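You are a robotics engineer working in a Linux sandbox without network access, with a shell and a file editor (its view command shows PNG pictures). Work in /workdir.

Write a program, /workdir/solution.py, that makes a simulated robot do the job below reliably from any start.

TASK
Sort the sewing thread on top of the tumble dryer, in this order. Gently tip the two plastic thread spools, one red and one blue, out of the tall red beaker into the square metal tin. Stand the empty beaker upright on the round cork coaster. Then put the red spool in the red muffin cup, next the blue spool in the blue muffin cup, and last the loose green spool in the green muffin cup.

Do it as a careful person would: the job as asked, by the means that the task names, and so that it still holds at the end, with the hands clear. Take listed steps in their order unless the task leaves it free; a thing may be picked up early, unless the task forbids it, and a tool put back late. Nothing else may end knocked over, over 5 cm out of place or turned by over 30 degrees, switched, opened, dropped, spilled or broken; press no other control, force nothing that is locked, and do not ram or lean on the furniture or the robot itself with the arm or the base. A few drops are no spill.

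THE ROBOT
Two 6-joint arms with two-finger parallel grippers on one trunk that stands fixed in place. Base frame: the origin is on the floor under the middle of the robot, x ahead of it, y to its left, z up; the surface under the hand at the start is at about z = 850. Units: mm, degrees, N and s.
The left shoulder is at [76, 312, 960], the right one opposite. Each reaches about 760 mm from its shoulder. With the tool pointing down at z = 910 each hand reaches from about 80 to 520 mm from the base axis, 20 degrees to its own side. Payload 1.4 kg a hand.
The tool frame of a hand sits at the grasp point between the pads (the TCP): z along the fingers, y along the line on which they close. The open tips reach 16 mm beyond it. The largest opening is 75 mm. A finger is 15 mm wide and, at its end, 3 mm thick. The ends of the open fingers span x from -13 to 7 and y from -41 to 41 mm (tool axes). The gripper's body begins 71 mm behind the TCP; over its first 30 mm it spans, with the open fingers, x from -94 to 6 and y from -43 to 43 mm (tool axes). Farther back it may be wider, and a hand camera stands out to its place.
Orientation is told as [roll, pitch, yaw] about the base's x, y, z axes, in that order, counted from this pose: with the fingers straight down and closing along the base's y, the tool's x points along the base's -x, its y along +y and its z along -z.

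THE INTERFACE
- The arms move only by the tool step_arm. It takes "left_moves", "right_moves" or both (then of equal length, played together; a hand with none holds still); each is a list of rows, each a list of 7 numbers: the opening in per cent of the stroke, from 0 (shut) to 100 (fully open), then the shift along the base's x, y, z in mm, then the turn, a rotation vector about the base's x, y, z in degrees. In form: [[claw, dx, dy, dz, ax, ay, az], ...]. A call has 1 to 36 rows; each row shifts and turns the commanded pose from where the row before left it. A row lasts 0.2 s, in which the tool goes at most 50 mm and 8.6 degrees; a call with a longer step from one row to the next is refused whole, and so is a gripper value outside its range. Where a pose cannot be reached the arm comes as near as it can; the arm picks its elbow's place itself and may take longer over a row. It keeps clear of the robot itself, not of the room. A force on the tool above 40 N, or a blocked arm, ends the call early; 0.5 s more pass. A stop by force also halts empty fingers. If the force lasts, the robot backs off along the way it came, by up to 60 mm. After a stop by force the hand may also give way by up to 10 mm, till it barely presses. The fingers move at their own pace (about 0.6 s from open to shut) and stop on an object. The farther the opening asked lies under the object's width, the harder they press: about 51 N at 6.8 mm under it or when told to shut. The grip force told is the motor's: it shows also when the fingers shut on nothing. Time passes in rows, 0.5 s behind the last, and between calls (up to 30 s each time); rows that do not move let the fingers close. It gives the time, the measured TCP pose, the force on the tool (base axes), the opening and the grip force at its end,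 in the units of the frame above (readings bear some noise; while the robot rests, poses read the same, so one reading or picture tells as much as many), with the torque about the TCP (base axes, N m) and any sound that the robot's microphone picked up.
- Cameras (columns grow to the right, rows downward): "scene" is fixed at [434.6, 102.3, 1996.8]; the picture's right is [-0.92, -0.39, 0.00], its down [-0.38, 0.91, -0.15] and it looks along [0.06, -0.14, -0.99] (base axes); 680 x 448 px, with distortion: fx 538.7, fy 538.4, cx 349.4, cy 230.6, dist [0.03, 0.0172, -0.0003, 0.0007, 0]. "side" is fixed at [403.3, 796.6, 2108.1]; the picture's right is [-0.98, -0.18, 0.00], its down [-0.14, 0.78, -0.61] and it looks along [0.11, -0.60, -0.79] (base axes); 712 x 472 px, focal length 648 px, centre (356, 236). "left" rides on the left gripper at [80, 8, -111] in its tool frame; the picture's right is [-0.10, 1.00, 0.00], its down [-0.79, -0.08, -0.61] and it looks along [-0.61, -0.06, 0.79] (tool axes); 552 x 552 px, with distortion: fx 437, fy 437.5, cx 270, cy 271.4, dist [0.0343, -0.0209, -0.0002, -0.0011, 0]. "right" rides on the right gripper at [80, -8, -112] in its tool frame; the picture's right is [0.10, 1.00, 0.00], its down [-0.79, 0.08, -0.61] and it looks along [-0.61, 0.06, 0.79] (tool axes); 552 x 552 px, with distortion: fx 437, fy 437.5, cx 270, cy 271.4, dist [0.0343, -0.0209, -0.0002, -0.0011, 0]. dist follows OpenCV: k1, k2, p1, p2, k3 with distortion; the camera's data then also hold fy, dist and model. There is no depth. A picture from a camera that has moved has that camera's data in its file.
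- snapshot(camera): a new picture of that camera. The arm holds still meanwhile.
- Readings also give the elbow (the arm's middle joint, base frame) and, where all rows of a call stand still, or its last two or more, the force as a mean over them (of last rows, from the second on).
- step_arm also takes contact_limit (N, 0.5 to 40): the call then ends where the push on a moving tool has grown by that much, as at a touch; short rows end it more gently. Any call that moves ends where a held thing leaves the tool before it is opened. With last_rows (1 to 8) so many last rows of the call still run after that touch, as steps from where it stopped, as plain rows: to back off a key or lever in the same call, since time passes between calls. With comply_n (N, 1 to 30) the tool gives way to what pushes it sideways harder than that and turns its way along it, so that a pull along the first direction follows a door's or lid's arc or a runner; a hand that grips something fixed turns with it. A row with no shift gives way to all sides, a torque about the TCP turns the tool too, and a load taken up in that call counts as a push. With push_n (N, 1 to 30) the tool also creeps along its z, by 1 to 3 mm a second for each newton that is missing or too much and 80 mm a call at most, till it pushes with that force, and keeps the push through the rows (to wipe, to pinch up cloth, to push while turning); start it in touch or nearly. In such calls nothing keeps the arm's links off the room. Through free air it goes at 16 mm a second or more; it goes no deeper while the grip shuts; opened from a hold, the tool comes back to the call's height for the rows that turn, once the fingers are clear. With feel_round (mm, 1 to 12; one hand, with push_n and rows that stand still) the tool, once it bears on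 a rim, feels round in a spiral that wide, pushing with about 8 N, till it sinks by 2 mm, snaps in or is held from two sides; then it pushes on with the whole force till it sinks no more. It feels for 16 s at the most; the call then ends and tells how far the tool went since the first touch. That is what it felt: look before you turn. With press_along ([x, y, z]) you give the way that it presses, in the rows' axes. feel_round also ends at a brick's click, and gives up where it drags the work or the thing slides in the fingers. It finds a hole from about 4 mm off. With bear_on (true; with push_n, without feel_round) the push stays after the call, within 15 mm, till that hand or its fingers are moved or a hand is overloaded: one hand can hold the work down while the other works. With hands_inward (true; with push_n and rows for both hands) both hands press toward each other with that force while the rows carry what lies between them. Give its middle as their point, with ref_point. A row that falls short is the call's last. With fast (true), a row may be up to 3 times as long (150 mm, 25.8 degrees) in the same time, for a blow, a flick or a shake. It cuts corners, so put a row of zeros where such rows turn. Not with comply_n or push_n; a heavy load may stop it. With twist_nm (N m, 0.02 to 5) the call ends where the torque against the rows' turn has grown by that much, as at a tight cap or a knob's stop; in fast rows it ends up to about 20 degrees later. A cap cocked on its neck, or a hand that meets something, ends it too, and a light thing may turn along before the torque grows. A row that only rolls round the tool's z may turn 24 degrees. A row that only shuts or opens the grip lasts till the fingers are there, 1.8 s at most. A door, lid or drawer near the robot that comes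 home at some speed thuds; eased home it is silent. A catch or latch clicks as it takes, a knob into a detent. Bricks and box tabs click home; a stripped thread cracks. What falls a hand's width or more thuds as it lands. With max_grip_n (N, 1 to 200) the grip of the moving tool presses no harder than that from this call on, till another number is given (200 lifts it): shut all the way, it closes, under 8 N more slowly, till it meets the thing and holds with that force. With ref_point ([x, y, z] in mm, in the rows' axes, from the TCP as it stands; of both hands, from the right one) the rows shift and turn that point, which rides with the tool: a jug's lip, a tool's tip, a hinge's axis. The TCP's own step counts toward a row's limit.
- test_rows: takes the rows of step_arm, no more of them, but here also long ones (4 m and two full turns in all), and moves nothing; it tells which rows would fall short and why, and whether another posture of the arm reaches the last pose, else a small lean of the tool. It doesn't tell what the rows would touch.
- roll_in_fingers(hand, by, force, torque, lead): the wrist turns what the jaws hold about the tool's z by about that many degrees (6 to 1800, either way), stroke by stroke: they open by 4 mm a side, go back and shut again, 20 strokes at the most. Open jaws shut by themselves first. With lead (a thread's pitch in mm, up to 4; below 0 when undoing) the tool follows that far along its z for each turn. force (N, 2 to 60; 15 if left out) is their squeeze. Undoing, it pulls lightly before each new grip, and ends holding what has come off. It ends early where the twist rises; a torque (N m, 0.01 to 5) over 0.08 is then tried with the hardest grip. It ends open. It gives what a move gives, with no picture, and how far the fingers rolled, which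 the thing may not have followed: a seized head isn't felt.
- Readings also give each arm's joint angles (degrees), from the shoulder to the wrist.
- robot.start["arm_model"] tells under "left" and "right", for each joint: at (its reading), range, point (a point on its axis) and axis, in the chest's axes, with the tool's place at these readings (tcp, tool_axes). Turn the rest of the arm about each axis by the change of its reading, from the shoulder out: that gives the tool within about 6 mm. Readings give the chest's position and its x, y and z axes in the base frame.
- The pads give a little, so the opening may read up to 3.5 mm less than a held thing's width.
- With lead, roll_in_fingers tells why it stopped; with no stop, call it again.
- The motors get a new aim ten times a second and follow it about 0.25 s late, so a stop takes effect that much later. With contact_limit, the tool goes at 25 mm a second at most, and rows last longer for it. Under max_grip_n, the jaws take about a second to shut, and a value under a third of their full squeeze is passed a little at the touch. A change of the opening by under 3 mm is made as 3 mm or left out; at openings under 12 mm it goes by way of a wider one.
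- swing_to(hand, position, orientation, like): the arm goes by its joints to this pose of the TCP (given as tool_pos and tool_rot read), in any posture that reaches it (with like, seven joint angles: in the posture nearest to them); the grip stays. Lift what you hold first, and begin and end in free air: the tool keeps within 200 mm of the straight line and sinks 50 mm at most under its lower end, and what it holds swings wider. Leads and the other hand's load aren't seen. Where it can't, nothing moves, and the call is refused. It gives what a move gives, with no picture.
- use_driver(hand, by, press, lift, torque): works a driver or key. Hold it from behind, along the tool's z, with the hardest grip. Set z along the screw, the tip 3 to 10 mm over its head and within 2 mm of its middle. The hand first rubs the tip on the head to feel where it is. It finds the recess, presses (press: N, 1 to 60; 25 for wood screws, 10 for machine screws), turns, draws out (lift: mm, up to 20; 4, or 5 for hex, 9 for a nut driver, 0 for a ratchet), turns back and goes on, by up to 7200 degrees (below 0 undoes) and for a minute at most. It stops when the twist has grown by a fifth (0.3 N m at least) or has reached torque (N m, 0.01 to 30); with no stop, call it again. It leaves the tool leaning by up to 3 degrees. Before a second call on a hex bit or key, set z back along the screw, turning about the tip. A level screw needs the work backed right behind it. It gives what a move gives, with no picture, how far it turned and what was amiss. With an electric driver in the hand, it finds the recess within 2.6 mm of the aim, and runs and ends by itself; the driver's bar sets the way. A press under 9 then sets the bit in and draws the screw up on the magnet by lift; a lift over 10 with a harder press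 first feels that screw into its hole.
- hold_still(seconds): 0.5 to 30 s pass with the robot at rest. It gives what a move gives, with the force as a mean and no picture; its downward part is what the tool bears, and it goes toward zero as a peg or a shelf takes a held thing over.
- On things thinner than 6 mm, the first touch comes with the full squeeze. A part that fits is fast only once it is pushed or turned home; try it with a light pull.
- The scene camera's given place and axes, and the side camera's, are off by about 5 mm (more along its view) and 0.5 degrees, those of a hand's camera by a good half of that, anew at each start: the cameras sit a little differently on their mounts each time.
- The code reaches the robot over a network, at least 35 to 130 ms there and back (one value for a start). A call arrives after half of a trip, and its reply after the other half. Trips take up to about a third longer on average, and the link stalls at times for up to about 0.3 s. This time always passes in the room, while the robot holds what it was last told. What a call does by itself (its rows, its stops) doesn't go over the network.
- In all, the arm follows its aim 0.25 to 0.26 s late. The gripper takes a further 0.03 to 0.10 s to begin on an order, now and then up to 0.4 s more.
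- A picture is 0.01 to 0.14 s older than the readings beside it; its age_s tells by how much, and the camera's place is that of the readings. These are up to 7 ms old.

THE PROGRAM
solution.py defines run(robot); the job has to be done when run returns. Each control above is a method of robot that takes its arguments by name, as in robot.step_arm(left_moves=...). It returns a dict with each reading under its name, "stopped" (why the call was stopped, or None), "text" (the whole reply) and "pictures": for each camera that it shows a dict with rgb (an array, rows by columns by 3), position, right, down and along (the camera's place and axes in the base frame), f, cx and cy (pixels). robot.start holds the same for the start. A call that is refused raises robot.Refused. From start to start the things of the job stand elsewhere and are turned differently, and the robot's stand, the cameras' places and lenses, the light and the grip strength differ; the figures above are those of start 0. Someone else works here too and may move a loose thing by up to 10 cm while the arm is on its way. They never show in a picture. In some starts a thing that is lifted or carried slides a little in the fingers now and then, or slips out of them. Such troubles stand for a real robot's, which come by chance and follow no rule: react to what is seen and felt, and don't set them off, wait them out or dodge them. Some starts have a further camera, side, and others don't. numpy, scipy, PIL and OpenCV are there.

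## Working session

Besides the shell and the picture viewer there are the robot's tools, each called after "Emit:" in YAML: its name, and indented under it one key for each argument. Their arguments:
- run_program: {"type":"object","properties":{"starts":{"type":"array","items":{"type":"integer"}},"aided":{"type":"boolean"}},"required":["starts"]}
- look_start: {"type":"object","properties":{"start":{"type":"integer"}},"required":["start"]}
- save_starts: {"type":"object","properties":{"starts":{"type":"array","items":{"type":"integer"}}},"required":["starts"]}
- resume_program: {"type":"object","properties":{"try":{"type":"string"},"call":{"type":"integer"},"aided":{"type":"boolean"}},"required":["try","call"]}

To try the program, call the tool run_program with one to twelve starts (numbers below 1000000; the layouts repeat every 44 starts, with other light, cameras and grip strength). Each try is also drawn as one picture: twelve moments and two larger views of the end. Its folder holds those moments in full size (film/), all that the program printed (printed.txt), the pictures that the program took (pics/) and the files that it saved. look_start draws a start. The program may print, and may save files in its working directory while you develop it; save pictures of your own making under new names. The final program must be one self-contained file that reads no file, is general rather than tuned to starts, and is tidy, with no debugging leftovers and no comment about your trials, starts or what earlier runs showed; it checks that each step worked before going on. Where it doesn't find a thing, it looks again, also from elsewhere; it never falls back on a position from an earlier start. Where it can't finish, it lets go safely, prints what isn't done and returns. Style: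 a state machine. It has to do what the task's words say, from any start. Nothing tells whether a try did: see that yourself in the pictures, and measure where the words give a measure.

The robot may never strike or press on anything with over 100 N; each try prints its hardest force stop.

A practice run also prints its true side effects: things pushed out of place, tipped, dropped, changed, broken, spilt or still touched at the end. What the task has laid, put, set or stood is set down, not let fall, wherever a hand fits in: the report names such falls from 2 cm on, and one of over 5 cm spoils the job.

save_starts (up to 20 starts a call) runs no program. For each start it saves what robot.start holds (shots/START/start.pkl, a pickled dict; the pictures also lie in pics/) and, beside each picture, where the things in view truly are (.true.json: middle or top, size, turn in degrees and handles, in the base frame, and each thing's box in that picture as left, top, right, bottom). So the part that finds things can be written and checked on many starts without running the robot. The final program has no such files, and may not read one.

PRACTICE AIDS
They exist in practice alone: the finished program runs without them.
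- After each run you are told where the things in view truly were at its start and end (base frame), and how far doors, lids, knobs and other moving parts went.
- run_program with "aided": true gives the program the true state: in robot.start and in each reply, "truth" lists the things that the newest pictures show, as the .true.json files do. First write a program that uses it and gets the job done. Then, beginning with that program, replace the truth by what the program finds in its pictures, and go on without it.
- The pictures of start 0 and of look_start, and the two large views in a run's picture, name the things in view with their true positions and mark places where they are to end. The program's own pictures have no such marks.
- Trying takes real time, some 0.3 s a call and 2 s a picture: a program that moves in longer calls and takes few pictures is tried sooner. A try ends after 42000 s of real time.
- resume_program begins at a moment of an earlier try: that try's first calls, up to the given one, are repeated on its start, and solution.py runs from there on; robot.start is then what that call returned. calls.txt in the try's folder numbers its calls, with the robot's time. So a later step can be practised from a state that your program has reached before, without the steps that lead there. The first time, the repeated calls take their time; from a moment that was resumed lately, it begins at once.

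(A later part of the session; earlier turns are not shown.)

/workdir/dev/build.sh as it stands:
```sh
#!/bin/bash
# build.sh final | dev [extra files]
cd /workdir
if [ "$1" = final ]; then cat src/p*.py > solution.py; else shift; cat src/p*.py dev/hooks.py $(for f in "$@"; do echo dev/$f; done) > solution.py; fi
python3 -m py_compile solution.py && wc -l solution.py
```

```bash
cd /workdir && cat src/p7_job.py
```

```text
# ----------------------------------------------------------------------------------------------
# The job
# ----------------------------------------------------------------------------------------------

GRIP_N = {"beaker": 25.0, "spool": 15.0, "tin": 40.0}
HELD_WIDTHS = {"beaker": [(56.0, 74.0)], "spool": [(18.0, 29.5), (34.0, 42.0)]}
POUR_TILTS = (124.0, 132.0, 140.0, 148.0)
TIN_TOO_FAR, TIN_NEAR = 655.0, 585.0
SEARCH_SPOTS = np.array(grid([470.0, 690.0], [-260.0, 0.0, 240.0])).T
MOST_SETBACKS, MOST_POURS, MOST_RAKES = 14, 4, 9


class Job:
    """The state machine. Each state is a method that does one step and returns the next state."""

    def __init__(self, robot):
        self.robot = robot
        self.scene = Scene(robot.start)
        self.planner = Planner(self.scene)
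        self.arms = {hand: Arm(robot, self.scene, hand) for hand in SIDE}
        self.left, self.right = self.arms["left"], self.arms["right"]
        self.fixed_cameras = [name for name in robot.start["pictures"] if name not in SIDE]
        self.tipped_spools = [self.scene.spools["red"], self.scene.spools["blue"]]
        self.tipped, self.poured, self.sorted = False, False, set()
        self.tin_offset = np.zeros(3)
        self.taken_by = {}
        self.count = Counter()

    def run(self):
        state = self.survey
        while state:
            try:
                state = state()
            except (Setback, self.robot.Refused) as trouble:
                print("Setback:", trouble)
                self.count["setbacks"] += 1
                if state != self.give_up:
                    state = self.recover if self.count["setbacks"] <= MOST_SETBACKS else self.give_up
                elif self.count["setbacks"] > MOST_SETBACKS + 4:
                    state = self.report

    # What is left to do ------------------------------------------------------------------------

    @property
    def colour(self):
        """The colour of the next spool to sort, or None."""
        return next((colour for colour in COLOURS if colour not in self.sorted), None)

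    def beaker_is_home(self):
        scene = self.scene
        return (scene.beaker.located and scene.coaster.located and not scene.beaker.missing
                and norm(scene.spot(scene.beaker) - scene.spot(scene.coaster)) < COASTER_RADIUS - BEAKER_FOOT - 2)

    # Looking -----------------------------------------------------------------------------------

    def look(self, camera):
        """Takes a picture and returns the things that it shows."""
        picture = Picture(self.robot.snapshot(camera=camera)["pictures"][camera])
        arm = self.arms.get(camera)
        if arm and arm.held and not self.scene.review_hold(camera, picture, arm):
            thing = arm.held
            self.drop_from_mind(arm)
            raise Setback(f"the {thing.name} is not in the hand")
        return self.scene.update(camera, picture, self.arms)

    def inspect(self, arm, target, distance, avoid=()):
        """Looks at a point with a hand's camera; returns the things seen."""
        for move in islice(self.planner.viewpoints(arm, target, distance, avoid), 10):
            if self.travel(arm, move.joints, None if arm.held else STROKE):
                return self.look(arm.hand)
        return []

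    def examine(self, arm, thing, distance):
        """Looks at a thing from near by, and from elsewhere if that doesn't show it."""
        places = []
        for _ in range(3):
            self.find(thing)
            if thing in self.inspect(arm, origin(self.scene.pose(thing)), distance, places):
                return
            places.append(origin(arm.pose @ self.scene.eye(arm.hand)))
        self.find(thing)

    def seek(self, thing, spots):
        """Looks for a thing with all cameras, then over each spot; returns whether it was seen."""
        for arm in self.arms.values():
            self.park(arm)
        if any(thing in self.look(name) for name in [*self.fixed_cameras, *SIDE]):
            return True
        for spot in spots:
            for arm in sorted(self.arms.values(), key=lambda arm: norm(spot - arm_foot(arm.hand)[:2])):
                if not arm.held and norm(spot - arm_foot(arm.hand)[:2]) < 780:
                    if thing in self.inspect(arm, np.r_[spot, TOP], 340.0):
                        return True
                    self.park(arm)
        return False

    def find(self, thing):
        """Makes sure that a thing's place is known."""
        if thing.located and not thing.missing:
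            return
        last = self.scene.spot(thing) if thing.located else thing.hint
        spots = SEARCH_SPOTS if last is None else [last, *sorted(SEARCH_SPOTS, key=lambda spot: norm(spot - last))]
        if not self.seek(thing, spots):
            self.count["setbacks"] += 3
            raise Setback(f"the {thing.name} is nowhere to be seen")

    def confirm(self, arm, thing):
        """Checks from where the hand is that a thing is still in its place, or finds it anew."""
        if not any(thing in self.look(name) for name in [arm.hand, *self.fixed_cameras]):
            self.find(thing)

    # Moving ------------------------------------------------------------------------------------

    def travel(self, arm, joints, gap=None):
        """Goes by a clear route, if there is one, and sets an empty hand's opening on the way."""
        other = self.right if arm is self.left else self.left
        if origin(tool_pose(arm.hand, joints))[0] > HOME[0] + 30:
            self.park(other)
        route = self.planner.route(arm, joints, max(arm.gap, gap or 0.0))
        if route is None:
            return False
        if gap is not None:
            arm.claw = 100.0 * gap / STROKE
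        arm.follow(route, STEADY if arm.held else BRISK)
        return True

    def park(self, arm):
        """Takes a hand up and back to its own side, from where its camera overlooks the top."""
        side = SIDE[arm.hand]
        home = solve_joints(arm.hand, shift(HOME * [1, side, 1]) @ aim(-25.0 * side, 45.0 if arm.held else 58.0))[0]
        if not arm.is_at(home) and not self.travel(arm, home, None if arm.held else STROKE):
            arm.follow([np.clip(arm.joints + 20 * RAISE, JOINT_LOW, JOINT_HIGH), home], STEADY)

    def back_off(self, arm, length, skip=()):
        """Leaves a tight place upwards, or back along the fingers where that is clearer."""
        ways = [way[0] for way in steep_entries(arm.pose, length, 0.0)]
        arm.follow([self.planner.way_out(arm, ways, skip)], GENTLE)

    def line_up(self, arm, thing, plan):
        """Goes before the best move that plan() yields and looks from there, till the plan holds; None if none."""
        drift = np.inf
        for looks in range(6):
            for move in islice(plan(), 10):
                lookout = self.planner.lookout(arm, move, thing)
                if looks and (arm.is_at(lookout) or arm.is_behind(move.way[0])):
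                    if move.gap is not None and abs(move.gap - arm.gap) > 3:
                        arm.open(move.gap)
                    return move
                if self.travel(arm, lookout, move.gap):
                    break
            else:
                return None
            if looks >= 2 and drift < 8:
                return move
            arm.settle(lookout, 7.0)
            before = self.scene.spot(thing)
            self.confirm(arm, thing)
            drift = norm(self.scene.spot(thing) - before)
        raise Setback(f"the place of the {thing.name} doesn't settle")

    def go_in(self, arm, move):
        """Follows a move's way in, truing the arm up before the last stretch; returns the height missed."""
        for joints, within in zip([*move.way, move.joints], [5.0, 2.8, 2.3][-len(move.way) - 1:]):
            arm.follow([joints], GENTLE)
            arm.settle(joints, within)
        return arm.pose[2, 3] - move.pose[2, 3]

    def take(self, arm, thing, move):
        """Goes in, grips and lifts a thing, checking by the fingers' gap and by sight that it is held."""
        if self.go_in(arm, move) > (12.0 if thing is self.scene.beaker else 7.0):
            raise Setback(f"something is in the way of the grip on the {thing.name}")
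        arm.close(GRIP_N[thing.kind])
        hold = inverse(arm.pose) @ self.scene.pose(thing)
        if not self.has_width(arm, thing):
            raise Setback(f"the fingers missed the {thing.name}")
        arm.held, arm.hold = thing, seated(hold) if thing.kind == "spool" else shift(0.0, -hold[1, 3], 0.0) @ hold
        thing.located, self.taken_by[thing] = False, move
        self.back_off(arm, 30.0 if thing is self.scene.beaker else 50.0)
        self.check_hold(arm)
        self.look(arm.hand)

    def has_width(self, arm, thing):
        return any(low < arm.gap < high for low, high in HELD_WIDTHS[thing.kind])

    def check_hold(self, arm):
        if not self.has_width(arm, arm.held):
            raise Setback(f"the {arm.held.name} has slipped out of the fingers")

    def drop_from_mind(self, arm):
        self.scene.lose(arm.held, origin(arm.pose))
        arm.held = None

    def slide_tin(self, offset):
        """Pinches the tin's wall and slides it along the top; returns whether a hand could do so."""
        scene, tin = self.scene, self.scene.tin
        best = {arm: next(self.planner.tin_drags(arm, offset), None) for arm in self.arms.values() if not arm.held}
        arm = max((arm for arm in best if best[arm]), key=lambda arm: best[arm].merit, default=None)
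        move = arm and self.line_up(arm, tin, lambda: self.planner.tin_drags(arm, offset))
        if not move:
            return False
        if self.go_in(arm, move) > 8.0:
            raise Setback("something is in the way of the grip on the tin")
        start, riders = scene.spot(tin), [thing for thing in scene.things if scene.in_tin(thing)]
        arm.close(GRIP_N["tin"])
        gripped = origin(arm.pose)
        try:
            arm.follow(move.sequel, GENTLE)
            arm.settle(move.sequel[-1], 3.0)
        finally:
            self.tin_offset += (origin(arm.pose) - gripped) * [1, 1, 0]
            for thing in riders:
                scene.slide(thing, origin(arm.pose) - gripped, 7.0)
        expected = scene.spot(tin)
        arm.open(move.gap)
        self.back_off(arm, 50.0)
        self.park(arm)
        for name in [*self.fixed_cameras, *SIDE]:
            self.look(name)
        self.tin_offset[:2] += scene.spot(tin) - expected
        if norm(scene.spot(tin) - start) < 0.3 * norm(offset):
            raise Setback("the tin did not come along")
        return True

    # States ------------------------------------------------------------------------------------

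    def survey(self):
        for name in self.fixed_cameras:
            self.scene.update(name, Picture(self.robot.start["pictures"][name]), self.arms)
        for hand, arm in self.arms.items():
            self.scene.follow_hand(hand, Picture(self.robot.start["pictures"][hand]), arm)
            pose = read_pose(self.robot.start, hand)
            rises = np.linspace(0.0, max(TOP + 150.0 - pose[2, 3], 0.0), 6)[1:]
            arm.follow(solve_joints(hand, shift(rises[:, None] * UP) @ pose)[0], STEADY)
            self.park(arm)
        for name in [*self.fixed_cameras, *SIDE]:
            self.look(name)
        return self.take_stock

    def take_stock(self):
        """Makes sure that all places are known, and picks the first step that is still to be done."""
        scene = self.scene
        held = [arm.held for arm in self.arms.values()]
        for thing in scene.things:
            if thing.kind != "spool" and thing not in held:
                self.find(thing)
        if self.tipped:
            return self.check_pour
        if self.left.held:
            return self.stand_beaker if self.poured else self.pour
        if not self.poured:
            far = norm(scene.spot(scene.tin) - arm_foot("right")[:2]) > TIN_TOO_FAR
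            return self.draw_tin if far and self.count["draws"] < 2 else self.take_beaker
        if self.right.held:
            return self.put_spool
        if not self.beaker_is_home():
            return self.take_beaker
        if self.colour:
            return self.check_spool if scene.spools[self.colour].let_go else self.take_spool
        return self.return_tin if norm(self.tin_offset) > 20 and self.count["returns"] < 3 else self.finish

    def draw_tin(self):
        """Brings a far tin within reach; it is put back at the end."""
        self.count["draws"] += 1
        scene = self.scene
        offset = self.planner.tin_shift(min(TIN_NEAR, norm(scene.spot(scene.tin) - arm_foot("right")[:2]) - 50))
        if norm(offset) > 15:
            self.slide_tin(offset)
        return self.take_stock

    def take_beaker(self):
        """Grips the beaker from the side, after a close look at the coaster, which it will hide."""
        arm, beaker = self.left, self.scene.beaker
        if not self.scene.coaster.seen_near:
            self.inspect(arm, origin(self.scene.pose(self.scene.coaster)), 250.0)
        self.examine(arm, beaker, 330.0)
        move = self.line_up(arm, beaker, lambda: self.planner.beaker_grips(arm))
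        if not move:
            raise Setback("there is no way to grip the beaker")
        self.take(arm, beaker, move)
        return self.take_stock

    def pour(self):
        """Tips the beaker over the tin with its lip low; farther each time that a spool has stayed inside."""
        arm, scene = self.left, self.scene
        if self.count["pours"] >= MOST_POURS:
            print("The spools don't come out of the beaker.")
            return self.give_up
        for _ in range(3):
            place, hold = scene.belief["tin"], arm.hold
            plans = ((tilts, path) for steepest in POUR_TILTS[2 * self.count["pours"]::-1]
                     for tilts in [np.arange(40.0, steepest + 1, 4.0)] for path in islice(self.planner.pours(arm, tilts), 10))
            tilts, path = next(((tilts, path) for tilts, path in plans if self.travel(arm, path[0])), (None, None))
            if path is None:
                raise Setback("there is no way to tip the beaker over the tin")
            self.confirm(arm, scene.tin)
            if norm(scene.belief["tin"] - place) < 5 and arm.hold is hold:
                break
        else:
            raise Setback("the place of the tin doesn't settle")
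        self.count["pours"] += 1
        self.tipped = True
        for spool in self.tipped_spools:
            scene.lose(spool, scene.spot(scene.tin))
        arm.follow(path[tilts <= 96], (12.0, 4.0))
        arm.settle(path[tilts <= 96][-1], 3.0)
        arm.follow(path[tilts > 96], TIPPING)
        arm.wait(1.0)
        self.back_off(arm, 50.0)
        self.check_hold(arm)
        return self.take_stock

    def check_pour(self):
        """Looks whether both spools have come out."""
        self.poured = all(spool.located or self.seek(spool, [self.scene.spot(self.scene.tin)]) for spool in self.tipped_spools)
        self.tipped = False
        return self.take_stock

    def stand_beaker(self):
        arm, scene = self.left, self.scene
        move = self.line_up(arm, scene.coaster, lambda: self.planner.beaker_stands(
            arm, np.r_[scene.spot(scene.coaster), TOP + COASTER_HEIGHT]))
        if not move:
            raise Setback("there is no way to stand the beaker on the coaster")
        self.set_beaker_down(move, TOP + COASTER_HEIGHT)
        self.look(arm.hand)
        self.park(arm)
        self.confirm(arm, scene.beaker)
        if not self.beaker_is_home():
            raise Setback("the beaker is not in the middle of the coaster")
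        return self.take_stock

    def set_beaker_down(self, move, height):
        arm, beaker = self.left, self.scene.beaker
        self.go_in(arm, move)
        arm.follow([self.scene.joints(arm.hand, shift(-2.0 * UP) @ move.pose)[0]], GENTLE)
        self.check_hold(arm)
        self.scene.put(beaker, [*origin(arm.pose @ arm.hold)[:2], 0.0], shift(height * UP), 4.0)
        arm.held = None
        arm.open(STROKE)
        back = [-65 * unit(arm.pose[:3, 2] * [1, 1, steep]) for steep in (0.5, 1.0)]
        arm.follow([self.planner.way_out(arm, back, [beaker])], GENTLE)

    def take_spool(self):
        """Picks the next spool up, unless it first has to be freed from a wall or from the other."""
        arm, spool, cup = self.right, self.scene.spools[self.colour], self.scene.cups[self.colour]
        self.examine(arm, spool, 210.0)
        best = next(self.planner.spool_grips(arm, spool, cup), None)
        wanted = 1.0 - 2.0 * self.count[spool, "rakes"] if self.scene.in_tin(spool) else -np.inf
        if not best or best.merit < wanted:
            return self.free_spool
        move = self.line_up(arm, spool, lambda: self.planner.spool_grips(arm, spool, cup))
        if not move:
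            return self.free_spool
        self.take(arm, spool, move)
        return self.put_spool

    def free_spool(self):
        """Rakes a spool, or the one in its way, into the open; else draws the tin nearer."""
        scene, wanted = self.scene, self.scene.spools[self.colour]
        self.count[wanted, "rakes"] += 1
        if self.count[wanted, "rakes"] > MOST_RAKES:
            raise Setback(f"the {wanted.name} can't be freed")
        near = [spool for spool in scene.spools.values() if spool.located and norm(scene.spot(spool) - scene.spot(wanted)) < 70]
        options = []
        for gain, spool, way in self.planner.rake_ways(wanted, near)[:3]:
            for arm, bonus in ((self.right, 2.5), (self.left, 0.0)):
                move = next(self.planner.rakes(arm, spool, way), None)
                if move:
                    options.append((0.7 * gain + min(move.merit, 8.0) + bonus, arm, spool, way))
        if not options or self.count[wanted, "rakes"] % 4 == 0:
            return self.draw_tin if scene.in_tin(wanted) else self.take_spool
        _, arm, spool, way = max(options, key=lambda option: option[0])
        place = scene.spot(spool)
        move = self.line_up(arm, spool, lambda: self.planner.rakes(arm, spool, way) if norm(scene.spot(spool) - place) < 12 else [])
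        if move:
            self.go_in(arm, move._replace(room=0.0))
            arm.follow(move.sequel[:1], RAKING)
            arm.follow(move.sequel[1:], GENTLE)
            scene.slide(spool, 0.6 * RAKE_STROKE * way, 15.0)
            scene.belief.loosen("tin", [3.0, 3.0, 2.0])
        return self.take_spool

    def put_spool(self):
        """Lowers the held spool into its cup and lets go."""
        arm, scene, spool = self.right, self.scene, self.right.held
        cup, width = scene.cups[spool.colour], 2 * (SPOOL_FLANGE if arm.gap < 32 else SPOOL_HALF)
        move = self.line_up(arm, cup, lambda: self.planner.cup_drops(arm, cup, arm.hold, width))
        if not move:
            raise Setback(f"there is no way to reach into the {cup.name}")
        self.go_in(arm, move)
        self.check_hold(arm)
        self.drop_from_mind(arm)
        spool.let_go = True
        arm.open(width + RELEASE)
        arm.follow(move.way[::-1], GENTLE)
        arm.open(width + 4 * RELEASE)
        if arm.gap < width + 2 * RELEASE:
            self.shed_cup(arm, move, width)
        return self.take_stock

    def check_spool(self):
        """Looks whether the spool that was let go lies anywhere but in its cup."""
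        arm, scene, spool = self.right, self.scene, self.scene.spools[self.colour]
        self.examine(arm, scene.cups[self.colour], 230.0)
        for name in self.fixed_cameras:
            self.look(name)
        first = origin(arm.pose @ scene.eye(arm.hand))
        stray = spool.located and spool in self.inspect(arm, origin(scene.pose(spool)), 210.0, [first])
        spool.let_go = False
        if stray:
            raise Setback(f"the {spool.name} has missed its cup")
        self.sorted.add(spool.colour)
        spool.sought = spool.located = False
        return self.take_stock

    def shed_cup(self, arm, move, width):
        """Sets a cup back that the opening fingers have caught from inside."""
        arm.follow([*move.way, move.joints], GENTLE)
        arm.open(width + 1.0)
        arm.follow(move.way[::-1], GENTLE)

    def return_tin(self):
        self.count["returns"] += 1
        if not any(self.slide_tin(-share * self.tin_offset) for share in (1.0, 0.85, 0.6)):
            raise Setback("there is no way to put the tin back")
        return self.take_stock

    def finish(self):
        """Takes the hands clear, and looks whether all that was done still holds."""
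        for arm in self.arms.values():
            self.park(arm)
        for name in [*self.fixed_cameras, "left"]:
            self.look(name)
        return self.report if self.beaker_is_home() else self.take_stock

    def recover(self):
        """Lets go of anything that isn't properly held, withdraws, and looks round."""
        for arm in self.arms.values():
            arm.wait(0.5)
            if arm.held and not self.has_width(arm, arm.held):
                self.drop_from_mind(arm)
            if arm.pose[2, 3] < TOP + 130:
                if not arm.held:
                    arm.open(min(max(arm.gap + 8, 34.0), STROKE))
                self.back_off(arm, 60.0)
            self.park(arm)
            arm.anchor()
        for thing in self.scene.things:
            if thing.located:
                self.scene.belief.loosen(thing.name, [3.0, 3.0, 0.0])
        for name in [*self.fixed_cameras, *SIDE]:
            self.look(name)
        return self.take_stock

    def give_up(self):
        """Sets down what is held where it was taken from, and takes the hands clear."""
        for arm in self.arms.values():
            if arm.held and self.has_width(arm, arm.held):
                move = self.taken_by[arm.held]
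                self.travel(arm, self.scene.joints(arm.hand, shift(30 * UP) @ move.pose)[0])
                arm.follow([move.joints], GENTLE)
                arm.held = None
                arm.open(move.gap)
                arm.follow(move.way[::-1], GENTLE)
            arm.held = None
            self.park(arm)
        if norm(self.tin_offset) > 20:
            self.slide_tin(-self.tin_offset)
        return self.report

    def report(self):
        left = [] if self.poured else ["the spools are not tipped into the tin"]
        left += [] if self.beaker_is_home() else ["the beaker is not on the coaster"]
        left += [f"the {colour} spool is not in its cup" for colour in COLOURS if colour not in self.sorted]
        left += [] if norm(self.tin_offset) < 40 else ["the tin is not back in its place"]
        print("Not done: " + "; ".join(left) + "." if left else "Done.")


def run(robot):
    Job(robot).run()
```

```bash
cat /tmp/bash_jobs.1000/09781f9e59c8/stdout | cut -c1-190
```

```text
1903 solution.py
Done.
0 DBPStFtpctFtpctpcR. ['lip 13 [-7. -6.] flow -113', 'r d0 z32', 'b d1 z31', 'g d0 z31'] tin 0 calls 101 looks 51 t 242 cpu 14
Done.
1 BPStFtpctFtpctpc. ['lip 16 [26.  5.] flow -106', 'r d0 z31', 'b d0 z31', 'g d1 z33'] tin 0 calls 84 looks 41 t 190 cpu 34
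Done.
2 BPStpctpctpc. ['lip 13 [-32.  -7.] flow -113', 'r d1 z30', 'b d0 z31', 'g d1 z37'] tin 0 calls 70 looks 37 t 167 cpu 7
Done.
3 BPStpctpctpc. ['lip 23 [-24. -33.] flow 46', 'r d0 z32', 'b d0 z32', 'g d1 z32'] tin 0 calls 70 looks 37 t 158 cpu 8
Done.
4 BPStFtFtpctpctpc. ['lip 35 [ 50. -50.] flow 36', 'r d1 z30', 'b d0 z31', 'g d0 z32'] tin 0 calls 84 looks 41 t 199 cpu 23
Done.
5 BPStFtpctFtpctpc. ['lip 13 [18.  5.] flow -107', 'r d0 z31', 'b d0 z32', 'g d0 z32'] tin 0 calls 84 looks 41 t 193 cpu 40
Done.
6 BPStFtFtpctpctpc. ['lip 13 [-6. -6.] flow -109', 'r d0 z31', 'b d1 z30', 'g d5 z37'] tin 0 calls 84 looks 41 t 192 cpu 21
Done.
7 BPStFtpctpctpc. ['lip 14 [ 9. 22.] flow 38', 'r d0 z31', 'b d0 z32', 'g d0 z32'] tin 0 calls 77 looks 39 t 180 cpu 14
Done.
8 BPStFtFtFtpctpctpc. ['lip 16 [  7. -15.] flow -108', 'r d0 z31', 'b d0 z32', 'g d0 z32'] tin 0 calls 91 looks 43 t 213 cpu 33
Done.
9 BPStFtpctFtpctpc. ['lip 13 [ 8. 20.] flow 42', 'r d0 z32', 'b d0 z29', 'g d0 z32'] tin 0 calls 84 looks 41 t 192 cpu 25
Done.
10 BPStFtpctpctpc. ['lip 22 [-21. -37.] flow 50', 'r d0 z31', 'b d0 z31', 'g d0 z32'] tin 0 calls 77 looks 39 t 173 cpu 13
Done.
11 DBPStpctFtpctpcR. ['lip 15 [-30.  -9.] flow -107', 'r d0 z31', 'b d0 z32', 'g d0 z32'] tin 0 calls 95 looks 49 t 217 cpu 21
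Done.
12 BPStpctFtpctpc. ['lip 16 [10.  8.] flow -109', 'r d0 z31', 'b d0 z32', 'g d2 z31'] tin 0 calls 77 looks 39 t 173 cpu 18
Done.
13 DBPStpctFtpctpcR. ['lip 15 [-27.  -5.] flow -106', 'r d0 z32', 'b d0 z32', 'g d2 z31'] tin 0 calls 96 looks 49 t 226 cpu 22
Done.
14 BPStpctpctpc. ['lip 24 [ 30. -25.] flow 40', 'r d0 z32', 'b d0 z31', 'g d1 z34'] tin 0 calls 70 looks 37 t 161 cpu 7
Done.
15 BPStFtpctpctpc. ['lip 13 [-4.  7.] flow -111', 'r d0 z32', 'b d0 z32', 'g d0 z32'] tin 0 calls 77 looks 39 t 174 cpu 20
Done.
16 BPStFtFtpctpctpc. ['lip 18 [  7. -15.] flow -99', 'r d0 z32', 'b d0 z31', 'g d2 z48'] tin 0 calls 84 looks 41 t 197 cpu 18
Done.
18 BPStpctFtpctpc. ['lip 22 [-25. -33.] flow 43', 'r d0 z32', 'b d0 z31', 'g d0 z32'] tin 0 calls 77 looks 39 t 179 cpu 12
Done.
19 BPStFtpctFtpctpc. ['lip 15 [-23.   1.] flow -98', 'r d0 z31', 'b d0 z32', 'g d5 z37'] tin 0 calls 84 looks 41 t 194 cpu 30
Done.
20 BPStpctFtpctpc. ['lip 17 [-14.   3.] flow -100', 'r d0 z31', 'b d0 z32', 'g d1 z33'] tin 0 calls 77 looks 39 t 182 cpu 15
Done.
21 BPStFtpctFtpctpc. ['lip 15 [30.  9.] flow -108', 'r d0 z32', 'b d2 z31', 'g d2 z48'] tin 0 calls 84 looks 41 t 194 cpu 45
Done.
22 BPStFtpctpctpc. ['lip 16 [-8. 10.] flow -112', 'r d0 z32', 'b d0 z31', 'g d0 z32'] tin 0 calls 77 looks 39 t 176 cpu 22
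Done.
23 DBPStFtpctFtpctpcR. ['lip 13 [-31.  -3.] flow -102', 'r d0 z31', 'b d0 z31', 'g d10 z37'] tin 0 calls 102 looks 52 t 242 cpu 46
Done.
24 BPStFtpctpctpc. ['lip 20 [-15.  26.] flow -108', 'r d0 z32', 'b d2 z31', 'g d2 z48'] tin 0 calls 77 looks 39 t 180 cpu 26
Done.
25 BPStpctFtpctpc. ['lip 17 [26.  9.] flow -104', 'r d0 z32', 'b d1 z30', 'g d1 z34'] tin 0 calls 77 looks 39 t 176 cpu 26
Done.
26 DBPStFtpctFtpctpcR. ['lip 13 [21.  7.] flow -109', 'r d0 z35', 'b d2 z31', 'g d2 z46'] tin 0 calls 104 looks 51 t 256 cpu 49
Done.
27 BPStFtpctFtpctpc. ['lip 14 [-6. 16.] flow -104', 'r d0 z31', 'b d1 z31', 'g d10 z37'] tin 0 calls 84 looks 41 t 198 cpu 34
Done.
28 DBPStFtFtpctpctpcR. ['lip 13 [  8. -17.] flow -111', 'r d0 z31', 'b d1 z30', 'g d1 z37'] tin 0 calls 102 looks 51 t 244 cpu 35
Done.
29 BPStpctpctpc. ['lip 13 [ 18. -12.] flow 36', 'r d0 z31', 'b d0 z31', 'g d0 z33'] tin 0 calls 70 looks 37 t 164 cpu 8
Done.
30 BPStFtpctFtFtpctpc. ['lip 19 [25. -3.] flow -107', 'r d0 z31', 'b d0 z32', 'g d0 z32'] tin 0 calls 91 looks 43 t 203 cpu 48
Done.
31 BPStFtFtFtpctpctpc. ['lip 14 [20. -4.] flow -106', 'r d0 z31', 'b d0 z31', 'g d0 z32'] tin 0 calls 91 looks 43 t 211 cpu 37
Done.
32 BPStFtpctFtpctpc. ['lip 13 [15.  5.] flow -107', 'r d0 z31', 'b d0 z31', 'g d1 z33'] tin 0 calls 84 looks 41 t 192 cpu 30
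Done.
33 BPStFtpctpctpc. ['lip 18 [-5.  3.] flow -111', 'r d0 z32', 'b d0 z32', 'g d0 z32'] tin 0 calls 77 looks 39 t 178 cpu 10
Done.
34 DBPStpctFtpctpcR. ['lip 15 [24.  1.] flow -105', 'r d0 z31', 'b d0 z31', 'g d2 z52'] tin 0 calls 96 looks 49 t 233 cpu 21
Done.
35 DBPStpctpctpcR. ['lip 23 [-25.  -9.] flow -84', 'r d0 z31', 'b d0 z32', 'g d2 z31'] tin 0 calls 87 looks 47 t 207 cpu 7
Done.
36 BPStFtpctFtpctpc. ['lip 13 [ 6. -3.] flow -103', 'r d0 z32', 'b d0 z31', 'g d0 z32'] tin 0 calls 84 looks 41 t 190 cpu 15
Done.
37 BPStFtpctFtpctpc. ['lip 17 [ 2. -8.] flow -105', 'r d2 z31', 'b d0 z31', 'g d0 z31'] tin 0 calls 84 looks 41 t 198 cpu 43
Done.
38 BPStFtpctFtFtpctpc. ['lip 13 [ 8. -4.] flow -105', 'r d0 z31', 'b d0 z35', 'g d6 z49'] tin 0 calls 91 looks 43 t 216 cpu 36
Done.
39 BPStFtpctFtpctpc. ['lip 13 [  6. -17.] flow -104', 'r d0 z31', 'b d0 z31', 'g d2 z48'] tin 0 calls 84 looks 41 t 191 cpu 17
Done.
40 BPStFtFtpctpctpc. ['lip 15 [-12.   4.] flow -108', 'r d0 z32', 'b d0 z31', 'g d1 z37'] tin 0 calls 84 looks 41 t 197 cpu 54
Done.
41 BPStFtpctFtpctpc. ['lip 17 [-4. 15.] flow -107', 'r d0 z31', 'b d1 z31', 'g d0 z32'] tin 0 calls 84 looks 41 t 188 cpu 20
Done.
42 DBPStFtpctFtpctpcR. ['lip 18 [ 12. -15.] flow -96', 'r d0 z31', 'b d0 z31', 'g d1 z34'] tin 0 calls 102 looks 51 t 240 cpu 33
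Done.
43 DBPStFtpctpctpcR. ['lip 13 [-4. 32.] flow -107', 'r d0 z32', 'b d0 z32', 'g d2 z33'] tin 0 calls 94 looks 49 t 220 cpu 20
```

```bash
cd /workdir && dev/build.sh dev && cat dev/hooks.py
```

```text
1987 solution.py


# ---- development hooks ----
import pickle, time, copy, traceback
np.set_printoptions(suppress=True, precision=1, linewidth=200)
LOG = []
LINES = []
def say(*a):
    LINES.append(' '.join(str(x) for x in a))
    open('dev.txt', 'a').write(LINES[-1] + '\n')
_print = print
def print(*a):
    _print(*a); say('PRINT', *a)
def things_of(T): return T['things'] if isinstance(T, dict) else T or []
class Recorder:
    def __init__(s, robot):
        s.r = robot; s.start = robot.start; s.Refused = robot.Refused; s.n = 0; s.truth = robot.start.get('truth'); s.last = robot.start; s.known = {}
        s.watch(s.truth)
    def watch(s, T):
        for t in things_of(T):
            if not any(k in t['name'] for k in ('spool', 'beaker', 'coaster', 'tin', 'muffin')): continue
            old = s.known.setdefault(t['name'], []); c = np.array(t['centre'])
            if not any(norm(c - o) < 3.5 for o in old):
                old.append(c)
                if s.n: say('      true', t['name'].split()[-1], c.astype(int), 'yaw', t.get('yaw'), 'tilt', t.get('tilt'))
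    def __getattr__(s, name):
        def call(**kw):
            if s.n > 1500: raise RuntimeError('too long')
            r = getattr(s.r, name)(**kw); s.n += 1
            if r.get('truth') is not None: s.truth = r['truth']; s.watch(s.truth)
            if 'time_s' in r: s.last = r
            LOG.append(('call', s.n, name, kw, r))
            snd = [l[:150] for l in r.get('text', '').split('\n') if 'sound' in l.lower() or 'heard' in l.lower()]
            if snd or r.get('stopped'): say('  #%d' % s.n, 'STOP' if r.get('stopped') else '', r.get('stopped') or '', *snd)
            return r
        return call
def state_of(sc, arms):
    return dict(belief=copy.deepcopy(sc.belief.__dict__), things={t.name: dict(t.__dict__) for t in sc.things},
                other=copy.deepcopy({k: getattr(sc, k) for k in ('mounts', 'last_joints', 'mount_known', 'counter_edge')}),
                arms={h: dict(copy.deepcopy({k: v for k, v in a.__dict__.items() if k not in ('robot', 'scene', 'held')}), held=a.held.name if a.held else None) for h, a in arms.items()})
SHORT = lambda t: ''.join(w[0] for w in t.name.split()) if ' ' in t.name else t.name[:3]
_look = Job.look
def look(self, camera):
    st = state_of(self.scene, self.arms); arm = self.arms.get(camera); seen = []
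    if arm: pre, hold = arm.pose, arm.hold
    before = {t: self.scene.spot(t).copy() for t in self.scene.things if t.located}
    try: seen = _look(self, camera)
    finally: LOG.append(('look', self.robot.n, camera, st, state_of(self.scene, self.arms), [t.name for t in seen]))
    def d(t):
        mv = 99 if t not in before else norm(self.scene.spot(t) - before[t])
        return SHORT(t) + ('' if mv < 2.5 else ('+new' if t not in before else '+%.0f' % mv) + str(self.scene.belief[t.name].round().astype(int))) + ('S' if t.kind == 'spool' and t.colour != 'green' and not t.lying else '')
    j = step_between(pre, arm.pose) if arm else np.zeros(6)
    say('  #%d %s:' % (self.robot.n, camera), *map(d, seen), *['MISSING-' + SHORT(t) for t in self.scene.things if t.missing], ('jump %s' % j[:3]) if norm(j[:3]) > 2 else '',
        ('hold %s' % step_between(hold, arm.hold)) if arm and arm.held and arm.hold is not hold else '')
    return seen
Job.look = look
_go = Job.go_in
def go_in(self, arm, m):
    n = self.robot.n; r = _go(self, arm, m); z = m.pose[:3, 2]
    say('  #%d in(%d)' % (self.robot.n, self.robot.n - n), origin(m.pose), 'head %.0f pitch %.0f lean %.0f' % (np.degrees(np.arctan2(z[1], z[0])), tilt(m.pose) - 90, np.degrees(np.arcsin(m.pose[2, 1]))),
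        'gap', m.gap and round(m.gap), 'room %.1f merit %.1f' % (m.room, m.merit), 'miss', origin(arm.pose) - origin(m.pose)); return r
Job.go_in = go_in
_close = Arm.close
def close(self, force):
    _close(self, force); say('  #%d close gap %.1f force %s' % (self.robot.n, self.gap, self.robot.last[self.hand + '_finger_force']))
Arm.close = close
def _wrap(name):
    f = getattr(Job, name)
    def g(self):
        say('== %s #%d t=%s' % (name, self.robot.n, self.robot.last.get('time_s')))
        LOG.append(('state', self.robot.n, name, state_of(self.scene, self.arms), dict(poured=self.poured, sorted=set(self.sorted), tin_offset=self.tin_offset.copy())))
        return f(self)
    setattr(Job, name, g)
for _n in 'draw_tin take_beaker pour check_pour stand_beaker take_spool free_spool put_spool check_spool return_tin finish recover give_up'.split(): _wrap(_n)
def run(robot):
    t0 = time.time(); rec = Recorder(robot)
    try:
        job = Job(rec); job.run()
    except Exception:
        say(traceback.format_exc()); _print(LINES[-1][-600:])
    finally:
        say('calls', rec.n, 'robot time', rec.last.get('time_s'), 'real %.0f' % (time.time() - t0), 'cpu %.0f' % time.process_time())
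        _print(LINES[-1])
        pickle.dump((robot.start, LOG), open('log.pkl', 'wb'))
```

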